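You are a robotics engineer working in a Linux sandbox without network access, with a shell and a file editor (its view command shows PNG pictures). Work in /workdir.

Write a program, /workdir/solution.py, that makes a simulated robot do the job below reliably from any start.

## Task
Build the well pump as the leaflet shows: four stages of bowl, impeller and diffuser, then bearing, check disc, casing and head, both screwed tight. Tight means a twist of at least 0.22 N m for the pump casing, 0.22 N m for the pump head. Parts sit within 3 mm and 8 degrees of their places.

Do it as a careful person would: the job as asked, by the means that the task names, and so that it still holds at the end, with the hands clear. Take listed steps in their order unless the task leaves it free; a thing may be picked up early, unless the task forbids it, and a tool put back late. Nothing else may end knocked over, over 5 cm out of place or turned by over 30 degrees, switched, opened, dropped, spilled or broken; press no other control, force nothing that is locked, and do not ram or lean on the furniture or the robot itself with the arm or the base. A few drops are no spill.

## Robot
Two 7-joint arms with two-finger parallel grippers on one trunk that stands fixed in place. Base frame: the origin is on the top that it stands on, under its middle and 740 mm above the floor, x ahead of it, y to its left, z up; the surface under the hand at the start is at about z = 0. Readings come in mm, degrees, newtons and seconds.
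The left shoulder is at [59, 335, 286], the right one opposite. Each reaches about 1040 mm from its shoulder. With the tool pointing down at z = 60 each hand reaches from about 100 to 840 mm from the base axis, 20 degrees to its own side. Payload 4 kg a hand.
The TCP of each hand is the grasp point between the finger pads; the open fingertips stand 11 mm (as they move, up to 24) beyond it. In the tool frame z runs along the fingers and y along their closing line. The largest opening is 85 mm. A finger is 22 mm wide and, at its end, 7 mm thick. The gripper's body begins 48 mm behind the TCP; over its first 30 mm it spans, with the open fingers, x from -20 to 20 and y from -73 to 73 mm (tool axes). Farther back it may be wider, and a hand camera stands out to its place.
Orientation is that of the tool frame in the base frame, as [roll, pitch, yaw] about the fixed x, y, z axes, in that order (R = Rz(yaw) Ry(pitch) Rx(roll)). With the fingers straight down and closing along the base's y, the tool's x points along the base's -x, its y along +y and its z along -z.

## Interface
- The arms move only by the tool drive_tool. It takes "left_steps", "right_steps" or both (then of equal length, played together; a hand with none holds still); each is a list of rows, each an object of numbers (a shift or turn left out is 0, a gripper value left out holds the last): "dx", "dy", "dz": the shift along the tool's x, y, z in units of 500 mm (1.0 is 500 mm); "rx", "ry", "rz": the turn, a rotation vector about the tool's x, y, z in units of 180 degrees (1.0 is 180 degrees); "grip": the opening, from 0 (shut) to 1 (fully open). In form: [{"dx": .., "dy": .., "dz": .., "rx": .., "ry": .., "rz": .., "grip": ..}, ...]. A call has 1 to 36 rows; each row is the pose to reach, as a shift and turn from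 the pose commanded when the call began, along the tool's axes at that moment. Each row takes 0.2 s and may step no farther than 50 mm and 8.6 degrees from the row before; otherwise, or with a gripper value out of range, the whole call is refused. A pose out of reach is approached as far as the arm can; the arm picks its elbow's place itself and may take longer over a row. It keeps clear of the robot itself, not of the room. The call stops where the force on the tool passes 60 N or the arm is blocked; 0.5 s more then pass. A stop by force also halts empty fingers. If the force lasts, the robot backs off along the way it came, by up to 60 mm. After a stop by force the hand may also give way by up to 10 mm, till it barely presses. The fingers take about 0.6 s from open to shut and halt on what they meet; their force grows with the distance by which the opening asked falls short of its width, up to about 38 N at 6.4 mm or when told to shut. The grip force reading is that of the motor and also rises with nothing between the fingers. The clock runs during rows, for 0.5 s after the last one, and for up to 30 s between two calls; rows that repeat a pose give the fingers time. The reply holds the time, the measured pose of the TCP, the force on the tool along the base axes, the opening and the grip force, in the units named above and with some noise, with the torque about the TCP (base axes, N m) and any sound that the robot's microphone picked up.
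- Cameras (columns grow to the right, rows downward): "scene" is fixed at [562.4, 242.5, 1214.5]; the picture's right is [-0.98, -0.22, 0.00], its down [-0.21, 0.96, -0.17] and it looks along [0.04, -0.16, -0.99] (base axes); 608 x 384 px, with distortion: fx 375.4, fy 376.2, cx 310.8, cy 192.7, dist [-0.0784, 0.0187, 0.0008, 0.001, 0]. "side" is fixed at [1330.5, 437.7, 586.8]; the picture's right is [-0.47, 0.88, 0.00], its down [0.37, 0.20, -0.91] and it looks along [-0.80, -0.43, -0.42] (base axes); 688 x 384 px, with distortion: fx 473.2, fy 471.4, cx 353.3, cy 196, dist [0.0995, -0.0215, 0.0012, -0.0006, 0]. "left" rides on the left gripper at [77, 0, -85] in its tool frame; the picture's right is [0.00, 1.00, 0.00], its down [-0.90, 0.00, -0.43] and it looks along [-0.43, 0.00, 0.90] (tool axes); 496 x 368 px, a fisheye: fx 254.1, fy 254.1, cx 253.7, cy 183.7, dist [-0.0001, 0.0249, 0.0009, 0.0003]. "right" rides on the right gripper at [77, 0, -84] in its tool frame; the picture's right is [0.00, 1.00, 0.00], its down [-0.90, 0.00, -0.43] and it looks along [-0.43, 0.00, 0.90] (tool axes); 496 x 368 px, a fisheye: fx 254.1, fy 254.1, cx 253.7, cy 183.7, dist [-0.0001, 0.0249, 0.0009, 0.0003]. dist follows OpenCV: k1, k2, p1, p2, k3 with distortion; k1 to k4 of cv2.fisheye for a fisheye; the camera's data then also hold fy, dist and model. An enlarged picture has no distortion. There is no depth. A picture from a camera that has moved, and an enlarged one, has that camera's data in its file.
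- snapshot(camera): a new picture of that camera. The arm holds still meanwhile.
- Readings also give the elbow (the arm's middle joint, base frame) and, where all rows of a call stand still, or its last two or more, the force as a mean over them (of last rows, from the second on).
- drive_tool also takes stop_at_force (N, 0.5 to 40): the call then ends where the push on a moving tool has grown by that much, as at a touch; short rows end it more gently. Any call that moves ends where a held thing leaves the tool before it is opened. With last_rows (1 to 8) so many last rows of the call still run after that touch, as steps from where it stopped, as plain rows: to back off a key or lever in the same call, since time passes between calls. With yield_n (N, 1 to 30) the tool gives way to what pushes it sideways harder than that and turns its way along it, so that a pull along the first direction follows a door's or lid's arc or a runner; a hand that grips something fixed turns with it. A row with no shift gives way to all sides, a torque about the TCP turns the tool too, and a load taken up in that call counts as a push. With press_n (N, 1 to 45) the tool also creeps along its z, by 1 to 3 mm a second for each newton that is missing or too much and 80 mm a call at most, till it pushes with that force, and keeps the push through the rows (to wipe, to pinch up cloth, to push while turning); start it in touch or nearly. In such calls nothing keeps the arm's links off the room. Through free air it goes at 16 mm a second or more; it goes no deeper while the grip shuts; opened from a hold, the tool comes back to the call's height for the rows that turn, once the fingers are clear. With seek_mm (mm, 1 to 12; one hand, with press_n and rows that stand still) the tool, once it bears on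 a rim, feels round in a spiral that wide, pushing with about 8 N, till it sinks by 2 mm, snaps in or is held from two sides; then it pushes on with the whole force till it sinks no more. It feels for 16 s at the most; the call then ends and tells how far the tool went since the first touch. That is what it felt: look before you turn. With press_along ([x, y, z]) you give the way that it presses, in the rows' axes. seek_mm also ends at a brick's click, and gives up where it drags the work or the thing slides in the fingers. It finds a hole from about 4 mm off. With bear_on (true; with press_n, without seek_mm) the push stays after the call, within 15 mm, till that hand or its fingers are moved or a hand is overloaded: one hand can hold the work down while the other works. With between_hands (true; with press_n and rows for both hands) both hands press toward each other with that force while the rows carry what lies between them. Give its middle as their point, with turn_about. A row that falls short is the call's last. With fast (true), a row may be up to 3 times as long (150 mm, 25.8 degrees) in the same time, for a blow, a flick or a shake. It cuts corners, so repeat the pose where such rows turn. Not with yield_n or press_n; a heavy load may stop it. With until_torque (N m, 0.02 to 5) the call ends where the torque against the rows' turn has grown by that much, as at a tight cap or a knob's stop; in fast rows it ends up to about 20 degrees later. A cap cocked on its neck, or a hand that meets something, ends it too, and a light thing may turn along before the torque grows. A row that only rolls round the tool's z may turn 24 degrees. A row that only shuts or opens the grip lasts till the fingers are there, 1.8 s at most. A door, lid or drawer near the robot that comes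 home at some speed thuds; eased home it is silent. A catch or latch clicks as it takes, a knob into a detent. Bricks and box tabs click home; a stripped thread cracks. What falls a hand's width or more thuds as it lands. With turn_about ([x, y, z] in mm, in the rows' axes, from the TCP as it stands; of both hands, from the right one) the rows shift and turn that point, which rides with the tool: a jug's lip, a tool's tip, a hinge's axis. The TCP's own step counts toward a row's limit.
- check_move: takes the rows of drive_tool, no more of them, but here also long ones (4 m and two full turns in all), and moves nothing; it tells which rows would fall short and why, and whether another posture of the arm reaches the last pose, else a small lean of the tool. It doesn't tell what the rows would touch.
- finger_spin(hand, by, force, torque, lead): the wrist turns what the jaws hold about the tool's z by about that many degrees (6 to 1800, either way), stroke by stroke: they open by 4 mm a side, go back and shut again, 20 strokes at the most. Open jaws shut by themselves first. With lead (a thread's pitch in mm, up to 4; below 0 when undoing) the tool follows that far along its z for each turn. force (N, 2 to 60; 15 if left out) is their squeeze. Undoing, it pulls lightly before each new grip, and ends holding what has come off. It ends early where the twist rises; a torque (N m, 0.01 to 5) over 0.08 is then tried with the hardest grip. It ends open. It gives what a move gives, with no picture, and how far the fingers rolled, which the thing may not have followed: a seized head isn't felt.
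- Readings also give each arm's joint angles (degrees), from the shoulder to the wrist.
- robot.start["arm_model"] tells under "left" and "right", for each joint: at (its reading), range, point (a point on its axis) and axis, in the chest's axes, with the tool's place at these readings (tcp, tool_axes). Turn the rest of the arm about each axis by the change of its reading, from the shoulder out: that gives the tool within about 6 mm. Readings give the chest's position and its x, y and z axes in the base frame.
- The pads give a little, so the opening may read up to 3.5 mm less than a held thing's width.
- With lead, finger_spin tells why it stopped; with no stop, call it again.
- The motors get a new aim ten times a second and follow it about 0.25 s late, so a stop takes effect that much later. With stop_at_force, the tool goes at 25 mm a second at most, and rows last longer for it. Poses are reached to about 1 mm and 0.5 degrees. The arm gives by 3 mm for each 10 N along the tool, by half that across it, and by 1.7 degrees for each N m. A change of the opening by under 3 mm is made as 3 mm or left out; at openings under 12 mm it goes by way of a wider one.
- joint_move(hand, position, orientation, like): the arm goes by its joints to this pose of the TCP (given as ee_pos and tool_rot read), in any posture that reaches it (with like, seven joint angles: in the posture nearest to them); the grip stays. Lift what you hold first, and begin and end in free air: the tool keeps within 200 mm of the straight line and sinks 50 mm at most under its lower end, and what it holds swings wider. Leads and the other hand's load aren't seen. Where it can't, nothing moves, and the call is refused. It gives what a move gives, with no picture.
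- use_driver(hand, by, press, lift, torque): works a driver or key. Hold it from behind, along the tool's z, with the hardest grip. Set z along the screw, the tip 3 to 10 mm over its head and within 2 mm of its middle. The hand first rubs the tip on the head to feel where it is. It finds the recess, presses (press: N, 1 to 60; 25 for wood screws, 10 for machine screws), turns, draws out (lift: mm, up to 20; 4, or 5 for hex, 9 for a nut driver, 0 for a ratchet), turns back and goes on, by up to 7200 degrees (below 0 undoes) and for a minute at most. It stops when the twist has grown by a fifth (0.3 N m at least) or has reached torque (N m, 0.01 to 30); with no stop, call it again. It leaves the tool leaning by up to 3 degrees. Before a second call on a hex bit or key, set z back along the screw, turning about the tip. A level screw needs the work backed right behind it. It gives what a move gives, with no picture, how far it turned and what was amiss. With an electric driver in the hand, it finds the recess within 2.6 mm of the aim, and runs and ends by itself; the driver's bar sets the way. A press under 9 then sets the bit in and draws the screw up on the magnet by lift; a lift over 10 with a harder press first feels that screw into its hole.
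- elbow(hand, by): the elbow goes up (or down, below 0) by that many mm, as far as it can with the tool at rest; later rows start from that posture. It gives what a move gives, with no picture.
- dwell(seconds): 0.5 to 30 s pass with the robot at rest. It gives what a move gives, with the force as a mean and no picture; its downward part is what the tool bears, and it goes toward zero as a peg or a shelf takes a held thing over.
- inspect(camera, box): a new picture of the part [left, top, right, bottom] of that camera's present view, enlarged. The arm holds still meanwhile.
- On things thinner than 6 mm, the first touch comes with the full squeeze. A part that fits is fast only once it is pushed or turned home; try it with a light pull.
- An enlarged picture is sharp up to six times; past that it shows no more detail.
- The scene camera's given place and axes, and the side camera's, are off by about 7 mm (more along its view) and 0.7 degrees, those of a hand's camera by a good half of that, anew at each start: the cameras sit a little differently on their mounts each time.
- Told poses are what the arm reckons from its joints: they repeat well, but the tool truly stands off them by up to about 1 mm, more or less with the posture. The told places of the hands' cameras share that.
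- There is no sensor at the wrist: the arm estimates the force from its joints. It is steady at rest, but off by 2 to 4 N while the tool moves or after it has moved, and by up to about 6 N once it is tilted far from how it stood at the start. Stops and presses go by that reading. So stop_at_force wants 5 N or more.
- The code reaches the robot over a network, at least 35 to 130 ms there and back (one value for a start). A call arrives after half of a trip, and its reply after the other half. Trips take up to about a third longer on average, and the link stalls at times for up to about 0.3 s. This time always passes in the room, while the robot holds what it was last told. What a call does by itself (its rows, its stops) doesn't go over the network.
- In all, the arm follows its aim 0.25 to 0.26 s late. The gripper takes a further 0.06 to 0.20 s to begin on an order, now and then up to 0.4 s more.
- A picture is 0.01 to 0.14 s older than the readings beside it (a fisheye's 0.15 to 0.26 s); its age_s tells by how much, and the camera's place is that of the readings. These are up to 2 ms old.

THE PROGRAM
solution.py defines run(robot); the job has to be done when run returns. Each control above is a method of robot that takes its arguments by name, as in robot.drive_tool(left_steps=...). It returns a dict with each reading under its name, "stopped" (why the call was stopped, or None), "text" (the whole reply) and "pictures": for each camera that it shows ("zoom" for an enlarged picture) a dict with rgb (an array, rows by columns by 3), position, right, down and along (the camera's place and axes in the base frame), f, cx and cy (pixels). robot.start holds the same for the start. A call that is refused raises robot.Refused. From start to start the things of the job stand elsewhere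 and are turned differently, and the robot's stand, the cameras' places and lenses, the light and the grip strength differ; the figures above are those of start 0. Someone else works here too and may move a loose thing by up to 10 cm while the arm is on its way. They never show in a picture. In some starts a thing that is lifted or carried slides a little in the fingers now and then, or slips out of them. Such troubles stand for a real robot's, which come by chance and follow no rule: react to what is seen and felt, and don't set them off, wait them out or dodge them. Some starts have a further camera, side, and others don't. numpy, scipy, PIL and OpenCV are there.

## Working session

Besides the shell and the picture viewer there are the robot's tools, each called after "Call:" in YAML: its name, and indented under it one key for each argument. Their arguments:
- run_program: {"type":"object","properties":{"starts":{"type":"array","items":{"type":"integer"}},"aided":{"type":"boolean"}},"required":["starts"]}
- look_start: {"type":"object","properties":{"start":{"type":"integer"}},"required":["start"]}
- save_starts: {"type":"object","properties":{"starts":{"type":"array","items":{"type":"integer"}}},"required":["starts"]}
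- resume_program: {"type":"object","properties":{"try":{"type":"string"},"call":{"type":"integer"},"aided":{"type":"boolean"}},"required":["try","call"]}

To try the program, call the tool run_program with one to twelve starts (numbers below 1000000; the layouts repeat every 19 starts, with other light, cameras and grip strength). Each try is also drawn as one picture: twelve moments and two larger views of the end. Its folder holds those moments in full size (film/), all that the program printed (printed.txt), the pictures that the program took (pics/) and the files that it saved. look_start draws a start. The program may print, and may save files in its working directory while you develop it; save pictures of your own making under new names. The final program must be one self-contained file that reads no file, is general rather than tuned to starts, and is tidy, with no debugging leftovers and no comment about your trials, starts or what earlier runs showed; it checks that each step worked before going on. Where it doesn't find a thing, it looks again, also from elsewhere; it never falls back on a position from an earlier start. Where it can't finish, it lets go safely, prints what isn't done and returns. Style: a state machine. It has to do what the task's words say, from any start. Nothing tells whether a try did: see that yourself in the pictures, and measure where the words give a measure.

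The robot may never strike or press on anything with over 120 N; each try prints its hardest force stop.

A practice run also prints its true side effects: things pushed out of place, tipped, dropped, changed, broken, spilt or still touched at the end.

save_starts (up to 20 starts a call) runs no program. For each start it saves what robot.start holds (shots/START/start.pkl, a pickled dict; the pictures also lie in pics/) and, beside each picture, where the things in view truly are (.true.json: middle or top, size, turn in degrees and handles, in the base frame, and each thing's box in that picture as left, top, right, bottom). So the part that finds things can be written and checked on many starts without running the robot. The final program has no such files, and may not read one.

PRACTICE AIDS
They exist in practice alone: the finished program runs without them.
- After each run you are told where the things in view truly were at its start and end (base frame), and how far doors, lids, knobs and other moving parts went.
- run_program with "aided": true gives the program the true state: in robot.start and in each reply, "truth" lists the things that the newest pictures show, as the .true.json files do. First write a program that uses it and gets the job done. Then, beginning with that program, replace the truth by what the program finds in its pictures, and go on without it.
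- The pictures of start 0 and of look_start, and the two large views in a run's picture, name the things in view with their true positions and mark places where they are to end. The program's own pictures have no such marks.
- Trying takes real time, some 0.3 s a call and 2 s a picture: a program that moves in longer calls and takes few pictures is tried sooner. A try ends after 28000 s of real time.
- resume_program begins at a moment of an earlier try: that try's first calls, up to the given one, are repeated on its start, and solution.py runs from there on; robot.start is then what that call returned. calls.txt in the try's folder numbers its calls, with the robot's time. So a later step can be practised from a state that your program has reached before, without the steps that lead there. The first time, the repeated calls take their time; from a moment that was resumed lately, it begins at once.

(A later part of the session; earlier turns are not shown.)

```bash
cd /workdir && cat dev/p1_geom.py dev/p0_kinds.py dev/p2_view.py
```

```text
"""Builds the well pump: four stages, bearing, check disc, casing and head.

The hands work leaning, with their cameras on the upper side.  The shaft then
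passes beside the palm, so each part is carried right down to its seat, and the
camera looks straight down on what is held.  Lengths are in mm, angles in degrees.
"""
from collections import Counter
from contextlib import suppress
from dataclasses import dataclass, replace
from itertools import product

import cv2
import numpy as np
from scipy.ndimage import gaussian_filter1d
from scipy.optimize import least_squares
from scipy.spatial.transform import Rotation

X, Y, UP = np.eye(3)


# ---------------------------------------------------------------- geometry

def norm(v):
    return float(np.linalg.norm(v))


def unit(v):
    return v / np.linalg.norm(v, axis=-1, keepdims=True)


def wrap(angle, period=360.0):
    return (angle + period / 2) % period - period / 2


def heading(angle):
    """The level unit vector(s) at these bearings."""
    a = np.radians(angle)
    return np.stack([np.cos(a), np.sin(a), np.zeros_like(a)], -1)


def bearing(v):
    return float(np.degrees(np.arctan2(v[1], v[0])))


def at_height(p, z):
    return np.array([p[0], p[1], z], float)


def turn(vector):
    """The rotation matrix of a rotation vector."""
    return Rotation.from_rotvec(vector, degrees=True).as_matrix()


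def turn_of(matrix):
    return Rotation.from_matrix(matrix).as_rotvec(degrees=True)


def tool_axes(az, lean):
    """Tool axes with the fingers leaning toward bearing az and the camera on that side."""
    forward, side = heading(az), heading(az - 90.0)
    c, s = np.cos(np.radians(lean)), np.sin(np.radians(lean))
    return np.column_stack([c * forward + s * UP, side, s * forward - c * UP])


@dataclass(frozen=True)
class Pose:
    """A place of the TCP; az is not wrapped, so it also tells which way the wrist is wound."""
    p: np.ndarray
    az: float
    lean: float

    @property
    def axes(self):
        return tool_axes(self.az, self.lean)

    def shifted(self, by):
        return replace(self, p=self.p + by)

    def raised_to(self, z):
        return replace(self, p=at_height(self.p, z))

    def is_near(self, other):
        return norm(self.p - other.p) < 50 and abs(self.az - other.az) < 15


def finger_tip(gap):
    """How far the fingertips stand beyond the TCP at this opening."""
    return np.sqrt(57.0 ** 2 - (gap / 2 - 5.5) ** 2) - 32.3


def finger_drop(gap, lean):
    """How far the lowest corner of the fingers lies under the TCP."""
    c, s, _ = heading(lean)
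    return 11 * abs(s) + finger_tip(gap) * c


class Chain:
    """The kinematics of one arm."""

    def __init__(self, start, side):
        model = start["arm_model"][side]
        chest, origin = np.array(start["chest axes"], float).T, np.array(start["chest position"], float)
        self.zero, self.range = np.array(model["at"]), np.array(model["range"])
        self.points = np.array(model["point"]) @ chest.T + origin
        self.axes = unit(np.array(model["axis"]) @ chest.T)
        self.skew = np.cross(np.eye(3)[None], self.axes[:, None])
        self.skew2 = self.skew @ self.skew
        self.tcp, self.tool = chest @ model["tcp"] + origin, chest @ np.array(model["tool_axes"]).T
        self.shoulder = at_height(self.points[0], self.points[1, 2])

    def forward(self, q):
        """The TCP, the tool's axes, and a point on each joint with that joint's axis."""
        a = np.radians(q - self.zero)[:, None, None]
        turns = np.eye(3) + np.sin(a) * self.skew + (1 - np.cos(a)) * self.skew2
        r, t = np.eye(3), np.zeros(3)
        points, axes = np.empty((7, 3)), np.empty((7, 3))
        for i in range(7):
            points[i], axes[i] = r @ self.points[i] + t, r @ self.axes[i]
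            r = r @ turns[i]
            t = points[i] - r @ self.points[i]
        return r @ self.tcp + t, r @ self.tool, points, axes

    def path(self, start, goal, step):
        """Evenly spaced poses after the start, up to the goal, on an arc round the shoulder."""
        ends = np.array([(norm((pose.p - self.shoulder)[:2]), bearing(pose.p - self.shoulder),
                          pose.p[2], pose.az, pose.lean) for pose in (start, goal)])
        out, swing, up, az, lean = ends[1] - ends[0]
        length = norm([out, np.radians(swing) * ends[:, 0].max(), up])
        count = int(max(1, np.ceil(length / step), np.ceil(np.hypot(az, lean) / 8)))
        return [Pose(at_height(self.shoulder + radius * heading(angle), z), az, lean)
                for radius, angle, z, az, lean in np.linspace(*ends, count + 1)[1:]]

    def follow(self, q, pose):
        """The joints after a short step to the pose, with the least joint motion; None if it fails."""
        goal = pose.axes
        for _ in range(8):
            tcp, tool, points, axes = self.forward(q)
            error = np.concatenate([(pose.p - tcp) / 300, np.cross(tool.T, goal.T).sum(0) / 2])
            if norm(error) < 0.006:
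                return q
            jacobian = np.vstack([np.cross(axes, tcp - points).T / 300, axes.T])
            q = q + np.degrees(jacobian.T @ np.linalg.solve(jacobian @ jacobian.T + 1e-3 * np.eye(6), error))
        return None

    def slack(self, q):
        """The least distance of a joint from its end; an elbow near straight counts as at its end."""
        return min((q - self.range[:, 0]).min(), (self.range[:, 1] - q).min(), q[3] - 12.0)

    def body(self, q, gap):
        """Balls [x, y, z, radius] that cover the pads (first six), the hand, the wrist and the links."""
        tcp, tool, points, _ = self.forward(q)
        tip, y = finger_tip(gap), gap / 2
        half = [(6, y + 3.5, tip - 5, 6), (-6, y + 3.5, tip - 5, 6), (0, y + 6, tip - 22, 11),
                (0, y + 14, tip - 45, 16), (0, y / 2 + 32, -46, 17), (0, 52, -68, 22), (0, 18, -70, 23),
                (45, 22, -155, 32)]
        hand = np.array([(x, s * y, z, r) for x, y, z, r in half for s in (1, -1)]
                        + [(82, 0, -96, 22), (0, 0, -112, 42), (0, 0, -155, 46), (0, 0, -205, 46),
                           (0, 0, -255, 48), (0, 0, -309, 55)])
        hand[:, :3] = hand[:, :3] @ tool.T + tcp
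        links = np.vstack([np.linspace(points[5], points[3], 6)[1:], np.linspace(points[3], self.shoulder, 7)[1:]])
        return np.vstack([hand, np.column_stack([links, [50, 50, 50, 55, 68, 55, 52, 52, 52, 55, 65]])])
# ---------------------------------------------------------------- the parts

@dataclass(frozen=True)
class Kind:
    """A kind of part.  Heights count from its underside as it goes into the pump."""
    name: str
    tone: tuple          # ranges of its lightness, chroma and hue against the table
    shape: tuple         # (radius, from, to) of the cylinders that it is made of, the widest first
    circles: tuple       # (radius, height) of the edges that show from above
    width: float         # between the fingers
    hold: float          # the lowest height that the fingers reach
    tilts: tuple         # at which it may come to rest after a fall
    marked: tuple = ()   # the radii between which only its upper face has edges
    doubt: float = 18.0  # how far off a sighting from afar may be

    @property
    def radius(self):
        return self.shape[0][0]

    @property
    def height(self):
        return max(top for _, _, top in self.shape)

    def settles_at(self, tilt):
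        """The tilt at which it comes to rest when it is let go at this one."""
        rests = (0, 90, 180) if self.tilts[-1] == 90 else (0, self.tilts[-1])
        return min(rests, key=lambda rest: abs(rest - abs(tilt)))


ANY, GREY, VIVID = (-999, 999), (0, 0.13), (0.3, 9)
BOWL = Kind("bowl", ((0.07, 9), GREY, ANY), ((25, 0, 14),),
            ((24.87, 14), (22.72, 14), (21.8, 14), (8.6, 2)), 50, 1.5, (0, 20, 90), (19, 23.3))
IMPELLER = Kind("impeller", (ANY, VIVID, (-160, -90)), ((20.4, 0, 7.5), (8, 7.5, 25)),
                ((20.3, 7.5), (13.72, 7.5), (8, 25)), 16, 9, (0, 25, 127), (11, 16))
DIFFUSER = Kind("diffuser", ((-1.1, -0.25), GREY, ANY), ((25, 3, 14), (21, 0, 3)),
                ((24.87, 14), (20.93, 14), (8.5, 14)), 50, 3.5, (0, 20, 90), (11, 19))
BEARING = Kind("bearing", (ANY, VIVID, (22, 50)), ((25, 0, 17),),
               ((24.83, 17), (16.9, 17), (15.8, 17), (5.1, 12)), 50, 1.5, (0, 20, 90), (14, 18.5))
DISC = Kind("check disc", (ANY, VIVID, (-20, 18)), ((15, 0, 5), (6, 5, 26)),
            ((15.05, 5), (14.5, 5), (6.02, 26), (5.45, 26)), 12, 8, (0, 25, 114))
HEAD = Kind("head", (ANY, (0.14, 9), (50, 150)), ((28, 10, 22), (25, 0, 10), (21, 22, 40)),
            ((27, 22), (13.22, 40)), 56, 11, (0, 18, 90, 111))
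CASING = Kind("casing", (ANY, (0, 0.22), ANY), ((28, 0, 136),), ((26.9, 136), (25.1, 136)), 56, 0, (0,), doubt=55)


@dataclass(eq=False)
class Part:
    """A loose part.  p lies under its middle, level with its lowest point; its top leans by tilt toward yaw."""
    kind: Kind
    p: np.ndarray
    yaw: float = 0.0
    tilt: float = 0.0
    score: float = 0.0
    measured: bool = False

    @property
    def is_fallen(self):
        """Whether it has to be set straight before it can be taken to the pump."""
        return self.kind is not CASING and bool(self.tilt or self.p[2])

    @property
    def axes(self):
        return tool_axes(self.yaw, 180 - self.tilt) * (-1, -1, 1)

    @property
    def underside(self):
        c, s, _ = heading(self.tilt)
        lowest = min(c * z - abs(s) * radius for radius, *ends in self.kind.shape for z in ends)
        return self.p - s * self.kind.height / 2 * heading(self.yaw) - lowest * UP

    @property
    def cylinder(self):
        axis, half = self.axes[:, 2], self.kind.height / 2
        return np.concatenate([self.underside + half * axis, axis, [self.kind.radius, half]])

    def placed(self, outline):
        return placed(outline, self.underside, self.axes)

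    def distance(self, spot):
        """How far a spot of the table is from the part's outline."""
        cylinder = self.cylinder
        return cylinder_distance(at_height(spot, cylinder[2])[None], cylinder[None])[0]
# ---------------------------------------------------------------- pictures

@dataclass(frozen=True)
class View:
    """A picture with the place, the axes (right, down, along) and the lens of its camera."""
    rgb: np.ndarray
    p: np.ndarray
    axes: np.ndarray
    focal: np.ndarray
    middle: np.ndarray
    model: str
    dist: list

    @classmethod
    def of(cls, picture):
        u, _, vt = np.linalg.svd(np.array([picture[k] for k in ("right", "down", "along")], float))
        return cls(np.asarray(picture["rgb"], np.float32), np.array(picture["position"], float), u @ vt,
                   np.array([picture["f"], picture.get("fy", picture["f"])]),
                   np.array([picture["cx"], picture["cy"]]), picture.get("model"), picture.get("dist"))

    @property
    def size(self):
        return np.array(self.rgb.shape[1::-1])

    def corrected(self, mount):
        """The view from where the camera really sits; mount is its shift and turn in its own axes."""
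        return replace(self, p=self.p + self.axes.T @ mount[:3], axes=turn(mount[3:]) @ self.axes)

    def project(self, points):
        v = (points - self.p) @ self.axes.T
        if self.model == "fisheye":
            r = np.maximum(np.hypot(v[..., 0], v[..., 1]), 1e-9)
            t = np.arctan2(r, v[..., 2])
            xy = v[..., :2] * (t / r * np.polyval([*self.dist[3::-1], 1.0], t * t))[..., None]
        else:
            xy = v[..., :2] / np.maximum(v[..., 2:], 1e-3)
            if self.model:
                k1, k2, _, _, k3 = self.dist
                xy = xy * np.polyval([k3, k2, k1, 1.0], np.minimum((xy * xy).sum(-1, keepdims=True), 2.0))
        return xy * self.focal + self.middle

    def sample(self, points):
        """The colours at a grid of points, and which of the points the picture shows."""
        pixels = self.project(points).astype(np.float32)
        shown = ((pixels >= 1) & (pixels <= self.size - 2)).all(-1)
        return cv2.remap(self.rgb, np.clip(pixels, -9, 9999), None, cv2.INTER_LINEAR), shown

    def box_round(self, point, radius):
        """The square of the picture that holds a ball round the point."""
        half = min(max(radius / norm(point - self.p) * self.focal[0], 31), self.size[1] / 2 - 1)
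        middle = np.clip(self.project(point), half, self.size - 1 - half)
        return [int(v) for v in (*(middle - half), *(middle + half))]
```

```bash
cd /workdir && cat dev/p3_arm.py dev/p4_room.py dev/p5_map.py
```

```text
# ---------------------------------------------------------------- the arms

PARKED = np.array([0.0, -30.0, 0.0, 122.0, 0.0, 63.0, 0.0])


class Trouble(Exception):
    """A step did not go as intended; the job takes stock and goes on."""


class Arm:
    """One arm with its camera.  pose is what it was told; p, axes and q are what it reports."""

    def __init__(self, robot, side):
        self.robot, self.side, self.chain = robot, side, Chain(robot.start, side)
        self.read(robot.start)
        self.adopt()
        camera = View.of(robot.start["pictures"][side])
        self.camera = replace(camera, p=self.axes.T @ (camera.p - self.p), axes=camera.axes @ self.axes)
        self.mount = np.zeros(6)
        self.pump = self.shaft_yaw = None
        self.dead_ends = []   # poses at which a free move was stopped or fell short

    def read(self, reply):
        self.p = np.array(reply[self.side + "_ee_pos"], float)
        self.axes = Rotation.from_euler("xyz", reply[self.side + "_tool_rot"], degrees=True).as_matrix()
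        self.q = np.array(reply[self.side + "_joint angles"], float)
        self.force = np.array(reply[self.side + "_ft_force"], float)
        self.gap = reply[self.side + "_finger_gap"]
        return reply

    def adopt(self):
        """Takes the reported pose as the one that was told."""
        self.pose = self.pose_of(self.p, self.axes)

    def pose_of(self, p, axes):
        radial = self.radial(p)
        return Pose(p, radial + wrap(bearing(axes[:, 1]) + 90 - radial),
                    float(np.degrees(np.arctan2(axes[2, 0], -axes[2, 2]))))

    def radial(self, p):
        return bearing(p - self.chain.shoulder)

    def send(self, origin, axes, poses, gap=None, **options):
        """One call of rows that lead from the given frame to the poses."""
        rows = []
        for pose in poses:
            numbers = [*(axes.T @ (pose.p - origin) / 500), *(turn_of(axes.T @ pose.axes) / 180)]
            row = dict(zip(("dx", "dy", "dz", "rx", "ry", "rz"), map(float, numbers)))
            rows.append(row if gap is None else dict(row, grip=float(min(gap / 85, 1))))
        return self.read(self.robot.drive_tool(**{self.side + "_steps": rows}, **options))["stopped"]

    def run(self, poses, gap=None):
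        for first in range(0, len(poses), 36):
            rows = poses[first:first + 36]
            stopped = self.send(self.pose.p, self.pose.axes, rows, gap)
            self.pose = rows[-1]
            if stopped:
                self.adopt()
                self.dead_ends += [] if "left the tool" in stopped else [self.pose]
                raise Trouble(stopped)

    def move(self, *goals, gap=None, rest=1):
        """Goes through the goals with a short rest at each, and sees that it gets there."""
        poses, last = [], self.pose
        for goal in goals:
            if norm(goal.p - last.p) + abs(goal.az - last.az) + abs(goal.lean - last.lean) > 0.01:
                poses += self.chain.path(last, goal, 45.0) + [goal]
            last = goal
        self.run(poses + [last] * (rest - 1), gap)
        if norm(self.p - self.pose.p) > 15 or norm(turn_of(self.axes.T @ self.pose.axes)) > 4:
            self.dead_ends.append(self.pose)
            self.adopt()
            raise Trouble(f"the {self.side} hand fell short")

    def settle(self, tolerance=0.4):
        """Trims away what is left between the reported pose and the one that was told."""
        for _ in range(3):
            shift, swing = self.pose.p - self.p, turn_of(self.pose.axes @ self.axes.T)
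            if norm(shift) < tolerance and norm(swing) < tolerance:
                return
            self.send(self.pose.p - 0.7 * shift, turn(-0.7 * swing) @ self.pose.axes, [self.pose])

    def feel(self, shift, force, step):
        """Goes by the shift until the push has grown by the force; tells whether it met something."""
        start, goal = self.pose, self.pose.shifted(shift)
        poses = self.chain.path(start, goal, step)
        for first in range(0, len(poses), 36):
            rows = poses[first:first + 36]
            stopped = self.send(self.pose.p, self.pose.axes, rows, stop_at_force=force)
            if stopped and "as was asked" not in stopped:
                self.adopt()
                raise Trouble(stopped)
            if stopped:
                self.pose = start.shifted(shift * ((self.p - start.p) @ shift) / (shift @ shift))
                return True
            self.pose = rows[-1]
        return False

    def seek(self):
        """Presses straight down, gently, and feels round for the way in."""
        axes = self.pose.axes
        self.send(self.pose.p, axes, [self.pose] * 2, press_n=10, seek_mm=3, press_along=(-axes[2]).tolist())
        self.adopt()

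    def grip(self, gap):
        self.run([self.pose], gap)

    def spin(self, **options):
        reply = self.read(self.robot.finger_spin(hand=self.side, **options))
        self.adopt()
        return reply

    @property
    def is_parked(self):
        return np.abs(self.q - PARKED).max() < 20

    def park(self):
        """Lifts the empty hand and folds the arm away in front of its shoulder."""
        if self.is_parked:
            return
        tcp, tool, _, _ = self.chain.forward(PARKED)
        angles = Rotation.from_matrix(tool).as_euler("xyz", degrees=True)
        for height in (330, 360, 390):
            if self.p[2] < height - 10:
                self.move(self.pose.raised_to(height))
            with suppress(self.robot.Refused):
                self.read(self.robot.joint_move(hand=self.side, position=tcp.tolist(), orientation=angles.tolist(),
                                                like=PARKED.tolist()))
                return self.adopt()
        raise Trouble(f"the {self.side} arm cannot be folded away")

    def over(self, point, height, az, lean):
        """The pose that puts the camera at this height straight above the point."""
        return Pose(at_height(point, height) - tool_axes(az, lean) @ self.camera.corrected(self.mount).p, az, lean)

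    def lookout(self, part, az):
        """The pose for a close look at a part, however it lies."""
        if part.kind is CASING:
            return self.over(part.p, 320, az, 20)
        return self.over(part.p, 250, az, 30)

    def look(self, point=None, radius=None):
        """A picture from the hand's camera; enlarged round the point if one is given."""
        if point is None:
            picture = self.robot.snapshot(camera=self.side)["pictures"][self.side]
        else:
            now = replace(self.camera, p=self.p + self.axes @ self.camera.p, axes=self.camera.axes @ self.axes.T)
            box = now.corrected(self.mount).box_round(point, radius)
            picture = self.robot.inspect(camera=self.side, box=box)["pictures"]["zoom"]
        return View.of(picture).corrected(self.mount)



# ---------------------------------------------------------------- the room

LEAFLET_WIDTH, LEAFLET_HEIGHT, LEAFLET_LEAN, WALL_BEHIND_LEAFLET = 430.0, 255.0, 34.0, 205.0


@dataclass
class Leaflet:
    """The middle of the leaflet's lower edge, and the level directions into it and into the wall."""
    foot: np.ndarray
    back: np.ndarray
    wall: np.ndarray

    def distance(self, points):
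        """How far the points are from the leaflet and from the wall behind it."""
        v = points - self.foot
        depth, across = v @ self.back, np.abs(v @ np.cross(UP, self.back))
        slope = np.radians(LEAFLET_LEAN)
        card = np.max([v[..., 2] * np.sin(slope) - depth * np.cos(slope), across - LEAFLET_WIDTH / 2,
                       v[..., 2] - LEAFLET_HEIGHT, -depth], axis=0)
        return np.minimum(card, WALL_BEHIND_LEAFLET - v @ self.wall)


def upright(p, radius, height):
    """A cylinder [middle, axis, radius, half length] that stands on the table."""
    return np.concatenate([at_height(p, height / 2), UP, [radius, height / 2]])


def cylinder_distance(points, cylinders):
    """The distance of each point from the nearest cylinder."""
    v = points[:, None] - cylinders[:, :3]
    along = (v * cylinders[:, 3:6]).sum(-1)
    out = np.sqrt(np.maximum((v * v).sum(-1) - along ** 2, 0)) - cylinders[:, 6]
    beyond = np.abs(along) - cylinders[:, 7]
    outside = np.hypot(np.maximum(out, 0), np.maximum(beyond, 0))
    return (outside + np.minimum(np.maximum(out, beyond), 0)).min(1)
# ---------------------------------------------------------------- finding things on the table

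class TableMap:
    """A square of a picture laid flat on the table, in tones against the table's own colour."""

    def __init__(self, view, middle, reach, balls, leaflet=None, cell=2.0):
        steps = np.arange(-reach, reach + 1, cell)
        self.view, self.cell = view, cell
        self.points = at_height(middle, 10) + np.stack(np.meshgrid(steps, steps, [0], indexing="ij"), -1)[:, :, 0]
        self.colours, self.shown = view.sample(self.points)
        rays = unit(self.points - view.p)
        for ball in balls:
            v = ball[:3] - view.p
            if norm(v) > ball[3] + 20:
                self.shown &= rays @ v < np.sqrt(v @ v - ball[3] ** 2)
        self.unscreened = self.shown.copy()
        self.shown &= rays[..., 2] < -0.68
        for height in np.arange(0, min(view.p[2], 260), 40) if leaflet else ():
            self.shown &= leaflet.distance(view.p + rays * ((height - view.p[2]) / rays[..., 2:])) > 8
        table = np.median(self.colours[self.shown], 0) if self.shown.any() else np.zeros(3)
        filled = np.where(self.shown[..., None], self.colours, table).astype(np.uint8)
        local, close = (cv2.resize(cv2.medianBlur(filled[::5, ::5].copy(), size), self.shown.shape) for size in (21, 11))
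        cast = tones(local, 128.0)[..., 1:]
        self.shown &= np.abs(cast - 0.05).max(2) < 0.2
        if self.shown.any():
            self.shown &= np.abs(cast - np.median(cast[self.shown], 0)).max(2) < 0.1
        self.broad_tone = tones(self.colours, local)
        self.tone = np.dstack([tones(self.colours, close)[..., 0], self.broad_tone[..., 1:]])

    def like(self, ranges, broad=False):
        """Where the map has such a tone; its lightness counts against the near or the broad surroundings."""
        return has_tone(self.broad_tone if broad else self.tone, ranges) & self.shown

    def bears_out(self, part):
        """How much of the part, where it is thought to lie, has the tone of its kind."""
        radius, low, high = part.kind.shape[0]
        points = part.placed(np.vstack([circle(0.8 * radius, z) for z in (low + 3, high - 3)]))[:, 0]
        rays = (points - self.view.p) * (self.view.p[2] - 10) / (self.view.p[2] - points[:, 2:])
        return has_tone(self.at(self.broad_tone, (self.view.p + rays)[None]), part.kind.tone).mean()

    def at(self, layer, points):
        """The values of a layer of the map at a grid of its points."""
        cells = ((points - self.points[0, 0]) / self.cell)[..., 1::-1]
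        return cv2.remap(layer.astype(np.float32), cells.astype(np.float32), None, cv2.INTER_LINEAR)

    def match(self, mask, size, inside, around):
        """By how much the mask fills one shape more than another; both are functions of x and y."""
        steps = np.arange(-np.ceil(size / self.cell), np.ceil(size / self.cell) + 1) * self.cell
        x, y = np.meshgrid(steps, steps, indexing="ij")
        kernel = inside(x, y) / inside(x, y).sum() - around(x, y) / around(x, y).sum()
        return cv2.filter2D(mask.astype(np.float32), -1, kernel, borderType=cv2.BORDER_CONSTANT)

    def match_turned(self, mask, size, inside, around, yaws, where=lambda yaw: 1):
        """The best match of shapes that may be turned: its score, place and yaw."""
        best = (-1.0, None, None)
        for yaw in yaws:
            c, s, _ = heading(yaw)
            score = self.match(mask(yaw), size, *(lambda x, y, f=f: f(c * x + s * y, c * y - s * x) for f in (inside, around)))
            score *= where(yaw)
            if score.max() > best[0]:
                best = score.max(), self.points.reshape(-1, 3)[score.argmax()], float(yaw)
        return best

    def foot(self, point, height):
        """The spot under a thing that shows at this point of the map and has its middle at this height."""
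        return (self.view.p + (point - self.view.p) * (self.view.p[2] - height) / (self.view.p[2] - 10)) * (1, 1, 0)

    def near(self, p, radius):
        return np.linalg.norm(self.points[..., :2] - p[:2], axis=2) < radius

    def bare(self, part):
        """Whether the map shows nothing but table where the part was."""
        radius = part.kind.radius + 10
        tone = self.tone[self.near(part.p, radius) & self.shown]
        if len(tone) < 2.9 * (radius / self.cell) ** 2:
            return False
        return np.percentile(np.abs(tone - np.median(tone, 0)).max(1), 92) < 0.07 and abs(tone[:, 0].mean()) < 0.3

    def stands_out(self, point, radius):
        """The contrast against the table that a round part's rim reaches on nearly all sides."""
        radii = radius + np.array([-8, -6, -4, -2, 0, 2, 8, 11, 14])
        spokes = point + heading(np.arange(0.0, 360, 10))[:, None] * radii[:, None]
        shown = (self.at(self.shown, spokes)[:, :7] > 0.5).all(1)
        if shown.mean() < 0.65:
            return 0.0
        tone = self.at(self.tone, spokes)[shown]
        face = np.median(tone[:, :4], (0, 1))
        along = tone @ face / max(norm(face), 1e-6)
        return np.percentile(along[:, :6].max(1) - np.maximum(along[:, 6:].min(1), 0), 12) / max(norm(face), 0.2)

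    def casing(self):
        """The lying casing, if any: a patch of its size whose shading runs in straight bands."""
        light = cv2.GaussianBlur(tones(self.colours, 128.0)[..., 0], (0, 0), 0.8)
        grey = cv2.erode(self.like(CASING.tone).astype(np.uint8), np.ones((3, 3)))
        slope = np.stack([*np.gradient(light), 0 * light], -1)

        def bands(yaw):
            return grey * np.clip((np.abs(slope @ heading(yaw + 90)) - 3 * np.abs(slope @ heading(yaw))) / 0.02, 0, 1)

        score, point, yaw = self.match_turned(bands, 110, lambda x, y: outside(x, y, 62, 30) < 0,
                                              lambda x, y: between(outside(x, y, 68, 28), 10, 30), range(0, 180, 6))
        return [Part(CASING, self.foot(point, 28), yaw, 90, score)] if score > 0.3 else []

    def parts(self):
        """The loose parts in view; the kinds that are surest to tell claim their spots first."""
        found = []
        for kind in (IMPELLER, DISC, BEARING, HEAD, CASING, DIFFUSER, BOWL):
            if kind is CASING:
                found += self.casing()
                continue
            r = kind.radius
            score = self.match(self.like(kind.tone), r + 20, lambda x, y: between(np.hypot(x, y), 0.45 * r, r),
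                               lambda x, y: between(np.hypot(x, y), r + 8, r + 18))
            while score.max() > 0.45:
                point = self.points.reshape(-1, 3)[score.argmax()]
                part = Part(kind, self.foot(point, 0.6 * kind.height), score=score.max())
                if all(other.distance(part.p) > 15 for other in found) and self.stands_out(point, r) > 0.36:
                    found.append(part)
                score[self.near(point, 2 * r)] = 0
        return found

    def traces(self, kind, known):
        """Patches of the kind's tone outside the known cylinders: maybe such a part, in an unusual posture."""
        mask = self.like(kind.tone, broad=True)
        if kind is CASING:
            mask &= np.abs(self.broad_tone[..., 0]) > 0.2
        mask = cv2.morphologyEx(mask.astype(np.uint8), cv2.MORPH_OPEN, np.ones((3, 3))) > 0
        for height in (10, 25):
            mask[mask] = cylinder_distance(self.foot(self.points[mask], height) + height * UP, known) > 6
        r, found = kind.radius, []
        score = self.match(mask, r + 30, lambda x, y: np.hypot(x, y) < r, lambda x, y: between(np.hypot(x, y), r + 15, r + 28))
        while score.max() > 0.2 and len(found) < 2:
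            point = self.points.reshape(-1, 3)[score.argmax()]
            found.append(Part(kind, self.foot(point, 0.6 * kind.height), score=score.max() / 3))
            score[self.near(point, 3 * r)] = 0
        return found

    def plate(self):
        """The green plate with the brass base on it: score, place and yaw."""
        green = self.like((ANY, (0.15, 9), (130, 180))) | self.like((ANY, (0.15, 9), (-180, -160)))
        return self.match_turned(lambda yaw: green, 110, lambda x, y: (outside(x, y, 60, 50) < 0) & (np.hypot(x, y) > 32),
                                 lambda x, y: between(outside(x, y, 60, 50), 5, 20), range(0, 180, 6))

    def leaflet(self, pump, plate_yaw):
        """The leaflet, from the edge of its paper that faces the pump; the wall is square to the plate."""
        table = np.median(self.colours[self.near(pump, 300)], 0)
        tone = tones(self.colours, table)
        paper = (tone[..., 0] > 0.15) & (np.abs(tone[..., 1:]) < 0.12).all(2) & self.unscreened
        half = LEAFLET_WIDTH / 2
        score, point, yaw = self.match_turned(
            lambda yaw: paper, half + 50, lambda x, y: outside(x - 25, y, 25, half) < 0,
            lambda x, y: between(outside(x - 25, y, 25, half), 0, 30) & (x < 30),
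            [plate_yaw + side + askew for side in range(0, 360, 90) for askew in range(-12, 13, 3)],
            where=lambda yaw: between((self.points - pump) @ heading(yaw), 170, 350))
        return score, Leaflet(self.foot(point, 0), heading(yaw), heading(yaw + wrap(plate_yaw - yaw, 90)))


def tones(colours, table):
    r, g, b = np.moveaxis((colours + 8.0) / (table + 8.0), -1, 0)
    light = (r + g + b) / 3
    return np.stack([np.log(light), (r - g) / light, (g - b) / light], -1).astype(np.float32)


def has_tone(tone, ranges):
    """Where lightness, chroma and hue lie within the ranges."""
    light, red, yellow = np.moveaxis(tone, -1, 0)
    values = light, np.hypot(red, yellow), np.degrees(np.arctan2(yellow, red))
    return np.all([between(v, *limits) for v, limits in zip(values, ranges)], 0)


def between(x, low, high):
    return (x >= low) & (x <= high)


def outside(x, y, half_x, half_y):
    return np.maximum(np.abs(x) - half_x, np.abs(y) - half_y)
```

```bash
cd /workdir && cat dev/p7_plan.py
```

```text
# ---------------------------------------------------------------- what is known, and what can be done

MAST = [upright((0, 0), 52, 90), upright((-20, 0), 40, 900), np.array([-12, 0, 100, 1, 0, 0, 31, 95])]
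SHAFT_TOP = 175.0
PALM = 48.0     # from the TCP back to the gripper's body
CARRY = 228.0   # the height of a carried part's underside
WORK = 660.0    # things farther than this from the pump belong to other work
HOVER = 120.0   # the height of the TCP for the last look at a part


@dataclass(frozen=True)
class Hold:
    """How a part sits in the hand."""
    kind: Kind
    offset: np.ndarray   # the middle of its underside in the tool frame
    lean: float          # of the tool when the part is upright
    width: float         # between the fingers
    lay_leans: tuple     # of the tool when the part is set down, the best first
    docks: bool = True   # whether it can go onto the pump like this
    twist: float = 0.0   # the turn of its bore against the tool's az

    @classmethod
    def on(cls, kind, lean):
        """The hold for putting a part on the pump."""
        if kind is CASING:
            return cls(kind, 5 * UP - kind.height / 2 * tool_axes(0, lean)[2], lean, kind.width, (lean - 90,))
        c, s, _ = heading(lean)
        tcp = np.array([11 * c - finger_tip(kind.width) * s - 3, 0, finger_drop(kind.width, lean) + kind.hold])
        return cls(kind, -tcp @ tool_axes(0, lean), lean, kind.width, (lean,))

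    @classmethod
    def across(cls, kind, tilt, lean):
        """The hold on the widest band of a fallen part.

        The part is laid down turned so far that it tips upright, else by a right angle, else just as it lay.
        """
        part, axes, (radius, low, high) = Part(kind, 0 * UP, 0.0, tilt), tool_axes(0, lean), kind.shape[0]
        tcp = part.underside + part.axes[:, 2] * (low + high) / 2 - (finger_tip(2 * radius) - 10) * axes[:, 2]
        tcp[2] = max(tcp[2], finger_drop(2 * radius, lean) + 1.5)
        ends = [float(np.clip(lean + tilt, *limits)) for limits in ((-46, 72), (-40, 64), (-32, 56), (-20, 44))]
        ends = [end for end in ends if abs(end - lean) >= min(abs(tilt) - 38, 86)]
        return cls(kind, (part.underside - tcp) @ axes, lean + tilt, 2 * radius,
                   tuple(dict.fromkeys(ends + [lean])), docks=False)

    @property
    def opening(self):
        return self.width + 12

    @property
    def carry(self):
        """The height for the part's underside at which it clears the pump, even if it slides down in the fingers."""
        return CARRY + (50 if self.kind is CASING else 0)

    def upright(self, spot, height, az):
        """The hand's pose with the part upright, its underside at this height over the spot."""
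        return Pose(at_height(spot, height) - tool_axes(az, self.lean) @ self.offset, az, self.lean)

    def on_table(self, spot, az, lean):
        """The hand's pose with the part over the spot, as low as it and the fingers can go."""
        p = Part(self.kind, spot, az, self.lean - lean).underside - tool_axes(az, lean) @ self.offset
        return Pose(at_height(p, max(p[2], spot[2] + finger_drop(self.width, lean) + 1)), az, lean)

    def aloft(self, pose):
        """The pose raised, if need be, until the part would clear the pump."""
        return pose.raised_to(max(pose.p[2], self.upright(pose.p, self.carry, 0).p[2] if self.docks else CARRY + 45))

    def frame(self, arm):
        """Where the part is now, and its axes."""
        return arm.p + arm.axes @ self.offset, arm.axes @ tool_axes(0, self.lean).T


@dataclass(frozen=True, eq=False)
class Stance:
    """An arm in a pose and posture, real or thought of; room is the least clearance on the way there."""
    arm: Arm
    pose: Pose
    q: np.ndarray
    room: float = np.inf

    @classmethod
    def now(cls, arm):
        return cls(arm, arm.pose, arm.q)

    @classmethod
    def parked(cls, arm):
        return cls(arm, arm.pose_of(*arm.chain.forward(PARKED)[:2]), PARKED)

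    @classmethod
    def choices(cls, arm):
        """The stances from which an empty hand can set out."""
        return [cls.now(arm)] if arm.is_parked else [cls.now(arm), cls.parked(arm)]


class Room:
    """What is known of the table and the things on it."""

    def __init__(self, arms):
        self.arms, self.parts, self.leaflet = arms, [], None
        self.pump, self.plate_yaw, self.built = None, 0.0, 63.0
        self.failures = []   # (spot, az) of looks and grasps that came to nothing

    def cylinders(self, without=None, pump_top=None):
        """Cylinders round the mast, the loose parts and the pump, which may be cut off at a height."""
        stack = [(28, pump_top)] if pump_top else [(28, self.built), (8, max(self.built, SHAFT_TOP))]
        return (MAST + [upright(self.pump, *size) for size in [(34, 25)] + stack]
                + [part.cylinder for part in self.parts if part is not without])

    def plate_distance(self, points):
        """How far the points are from the pump's plate with the bolts in its corners."""
        x, y, z = ((points - self.pump) @ tool_axes(self.plate_yaw, 180)).T
        plate, bolts = (outside(x, y, 60, 50), z - 6), (np.hypot(np.abs(x) - 48, np.abs(y) - 38) - 8, z - 11)
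        return np.min([np.hypot(np.maximum(out, 0), np.maximum(up, 0)) for out, up in (plate, bolts)], 0)

    def failures_at(self, part):
        return [az for spot, az in self.failures if norm((spot - part.p)[:2]) < 25]

    def screens(self):
        """Balls round all that hides the table."""
        balls = [arm.chain.body(arm.q, arm.gap) for arm in self.arms]
        balls += [[(*arm.chain.shoulder[:2], z, 62) for z in range(10, 290, 40)] for arm in self.arms]
        balls.append([(0, 0, 20, 58), (0, 0, 60, 50), (-50, 0, 100, 40), (0, 0, 100, 40), (50, 0, 100, 40)])
        if self.pump is not None:
            balls.append([(*self.pump[:2], z, 36 if z < self.built else 12) for z in range(15, 200, 15)])
        return np.vstack(balls)

    def notice(self, view, middle, reach, missing=None):
        """Brings the list of loose parts up to date with a picture, looking hard for a missing kind; returns its map."""
        table = TableMap(view, middle, reach, self.screens(), self.leaflet)
        table.shown &= (table.points[..., 0] > -20) & table.near(self.pump, WORK)
        self.parts = [old for old in self.parts if not table.bare(old)]
        for new in table.parts():
            same = [old for old in self.parts if new.distance(old.p) < -5
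                    or old.kind is new.kind and norm(old.p - new.p) < 2 * new.kind.doubt]
            known = any(old.measured and norm(old.p - new.p) < old.kind.doubt for old in same)
            if norm(new.p - self.pump) > 45 and not known:
                self.parts = [old for old in self.parts if old not in same] + [new]
        if missing:
            self.parts += table.traces(missing, np.array(self.cylinders()))
        return table

    def is_free(self, part):
        """Whether there is room for the part at its spot, and for the fingers round it."""
        middle, axis, (radius, half) = np.split(part.cylinder, [3, 6])
        points = middle + np.linspace(-half, half, 5)[:, None] * axis
        others = self.cylinders() + [upright(self.pump, 78, 11)] + [upright(arm.chain.shoulder, 90, 340) for arm in self.arms]
        return (cylinder_distance(points, np.array(others)).min() > radius + 20
                and not (self.leaflet and self.leaflet.distance(points).min() < radius + 30))

    def rehearse(self, stance, route, without=None, pump_top=None):
        """Runs a route of (pose, opening) in thought, the other arm parked: the stance at its end, or None.

        What is too near to something at the outset may stay about as near.
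        """
        arm, start, q, room = stance.arm, stance.pose, stance.q, stance.room
        other = next(a for a in self.arms if a is not arm).chain
        cylinders = np.array(self.cylinders(without, pump_top) + [upright(other.shoulder, 55, 340)])
        column = np.array([upright(arm.chain.shoulder, 62, 340), [*arm.chain.shoulder, *UP, 78, 60]])
        other_arm = other.body(PARKED, 85)
        dead_ends = [end for end in arm.dead_ends if not end.is_near(arm.pose)]

        def spare(q, gap):
            balls = arm.chain.body(q, gap)
            middles, radii = balls[:, :3], balls[:, 3]
            from_other = np.linalg.norm(middles[:, None] - other_arm[:, :3], axis=2) - other_arm[:, 3]
            from_leaflet = self.leaflet.distance(middles) if self.leaflet else np.inf
            return np.concatenate([cylinder_distance(middles, cylinders) - radii, (middles[:, 2] - radii)[6:] + 3,
                                   self.plate_distance(middles) - radii, from_other.min(1) - radii - 20,
                                   from_leaflet - radii - 12 * (np.arange(len(balls)) >= 8),
                                   cylinder_distance(middles[:24], column) - radii[:24], [arm.chain.slack(q) - 2]])

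        at_outset = spare(q, route[0][1])
        allowance = np.where(at_outset < 0, 8 - at_outset, 0)
        for goal, gap in route:
            for pose in arm.chain.path(start, goal, 30.0):
                before, q = q, arm.chain.follow(q, pose)
                if q is None or any(map(pose.is_near, dead_ends)):
                    return None
                room = min(room, (spare(q, gap) + allowance).min(), 10 - np.abs(q - before).max() / 6)
                if room < 0:
                    return None
            start = goal
        return Stance(arm, start, q, room)


@dataclass(frozen=True)
class Pick:
    """A way to take a part from the table."""
    start: Stance
    part: Part
    hold: Hold
    az: float
    lean: float

    @property
    def grasp(self):
        return self.hold.on_table(self.part.p, self.az, self.lean)

    @property
    def depth(self):
        """The last stretch of the way down, which the hand goes by feel."""
        return 100.0 if self.part.kind is CASING and not self.part.tilt else 50.0

    @property
    def hover(self):
        return self.grasp.raised_to(max(HOVER, self.grasp.p[2] + self.depth + 20))

    def approach(self, start):
        """The way from the start to over the part; to where the camera sees it, if it is yet to be measured."""
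        part, goal = self.part, self.hover
        if not part.measured and (part.kind is CASING or part.is_fallen):
            goal = self.start.arm.lookout(part, self.az)
        if norm((start.p - goal.p)[:2]) < 60 and start.p[2] < CARRY and abs(start.az - self.az) < 10:
            return [goal]
        return [self.hold.aloft(start), self.hold.aloft(goal), goal]


def first_good(options, enough=7.0, tries=12):
    """Of (stance, value) options in order of preference: the first with enough room, else the roomiest."""
    found = []
    for stance, value in options:
        if stance and stance.room >= enough:
            return stance, value
        found += [(stance, value)] if stance else []
        if len(found) >= tries:
            break
    return max(found, key=lambda option: option[0].room, default=(None, None))


def plan_dock(room, stance, hold, seat):
    """The az at which to lower the held part onto the pump, with the stance after it."""
    arm, radial = stance.arm, stance.arm.radial(room.pump)
    if not hold.docks or hold.lean < 27 and hold.upright(room.pump, seat, 0).p[2] + PALM < SHAFT_TOP + 6:
        return None, None
    choices = radial + np.arange(-120, 121, 20)
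    if hold.kind is IMPELLER:
        choices = radial + wrap(arm.shaft_yaw - hold.twist - radial, 60) + np.arange(-120, 121, 60)

    def option(az):
        above = room.rehearse(stance, [(hold.upright(room.pump, hold.carry, az), hold.width)])
        down = [(hold.upright(room.pump, seat - 5, az), hold.opening)]
        return above and room.rehearse(above, down, pump_top=seat - 20), az

    return first_good(map(option, sorted(choices, key=lambda az: abs(az - radial) + 0.3 * abs(az - stance.pose.az))))


def grasps(part, upper_end):
    """The ways to grasp the part, the best first: the hold, the tool's lean, and its az unless any will do."""
    kind = part.kind
    if kind is CASING and part.tilt:
        ends = [az for az in (part.yaw, part.yaw + 180) if upper_end is None or abs(wrap(az - upper_end)) < 90]
        holds = [Hold.on(kind, lean) for lean in (60, 70, 80, 90, 105, 120)]
        holds += [replace(holds[3], offset=holds[3].offset + aside * X, docks=False) for aside in (40, -40)]
        return [(hold, hold.lean - 90, ends) for hold in holds]
    if not part.is_fallen:
        return [(Hold.on(kind, lean), lean, None) for lean in ((60, 70, 80) if kind is CASING else (30, 38, 46, 15, 0, -10))]
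    if not part.tilt:
        return [(Hold.across(kind, 0, lean), lean, None) for lean in (30, 40, 15, 50)]
    ways = [(58, -1), (-30, 1), (46, -1), (-20, 1), (66, -1), (-40, 1), (30, -1), (0, 1), (0, -1), (20, 1), (-15, -1), (40, 1)]
    return [(Hold.across(kind, way * part.tilt, lean), lean, None if part.tilt == 180 else [part.yaw + 180 * (way < 0)])
            for lean, way in ways]


def plan_pick(room, stances, parts, onward, upper_end=None, tries=12):
    """The handiest way to take one of the parts after which onward(stance, hold) finds a way on."""
    picks = []
    for stance, part in product(stances, parts):
        shoulder, radial, failures = stance.arm.chain.shoulder, stance.arm.radial(part.p), room.failures_at(part)
        awkward = (3 * stances.index(stance) + abs(norm((part.p - shoulder)[:2]) - 480) / 100
                   + 20 * max(0.6 - part.score, 0) + (12 if room.leaflet and room.leaflet.distance(shoulder) < 250 else 0))
        for rank, (hold, lean, azs) in enumerate(grasps(part, upper_end)):
            for turned in np.arange(-165, 166, 15) if azs is None else wrap(np.array(azs) - radial):
                tried = sum(6 if abs(radial + turned - az) < 20 else 3 for az in failures)
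                picks.append((awkward + tried + abs(turned) / 30 + 2 * rank, Pick(stance, part, hold, radial + turned, lean)))

    def option(pick):
        hold = pick.hold
        route = [(pose, 85) for pose in pick.approach(pick.start.pose)]
        route += [(pick.hover, hold.opening), (pick.grasp, hold.opening), (hold.aloft(pick.grasp), hold.width)]
        lifted = room.rehearse(pick.start, route, pick.part)
        return lifted and onward(lifted, hold)[0], pick

    return first_good((option(pick) for _, pick in sorted(picks, key=lambda pick: pick[0])), tries=tries)


def plan_put_down(room, stance, hold, seat=None):
    """The pose in which to set the held part down, and the part as it will lie.

    With a seat, the spot is one from which the part can be taken on to that seat, either way up.
    """
    arm, kind, places = stance.arm, hold.kind, []
    spots = [room.pump + radius * heading(angle + radius) for radius in (150, 200, 250) for angle in range(0, 360, 30)]
    for spot, (rank, lean) in product(spots, enumerate(hold.lay_leans)):
        tilt = hold.lean - lean
        for turned in (-90, 90, -60, 60, -120, 120) if kind is CASING else (0, -45, 45, -90, 90):
            az = arm.radial(spot) + turned
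            part = Part(kind, spot, az + 180 * (tilt < 0), kind.settles_at(tilt), 1.0, measured=True)
            if room.is_free(part):
                places.append((abs(norm((spot - arm.chain.shoulder)[:2]) - 450) + norm(spot - stance.pose.p) / 4
                               + 2 * abs(abs(turned) - (90 if kind is CASING else 0)) + 100 * rank + 10 * part.tilt,
                               hold.on_table(spot, az, lean), part))

    def onward(stance, hold):
        if hold.docks:
            return plan_dock(room, stance, hold, seat)
        return stance if len(hold.lay_leans) > 1 else None, None

    def option(down, part):
        after = room.rehearse(stance, [(hold.aloft(down), hold.width), (down, hold.opening), (hold.aloft(down), hold.opening)])
        for end in () if seat is None else (part.yaw, part.yaw + 180) if kind is CASING else (None,):
            again = after and plan_pick(room, [after], [part], onward, end, tries=1)[0]
            after = again and replace(after, room=again.room)
        return after, (down, replace(part, measured=False))

    return first_good((option(*place[1:]) for place in sorted(places, key=lambda place: place[0])), tries=4)
```

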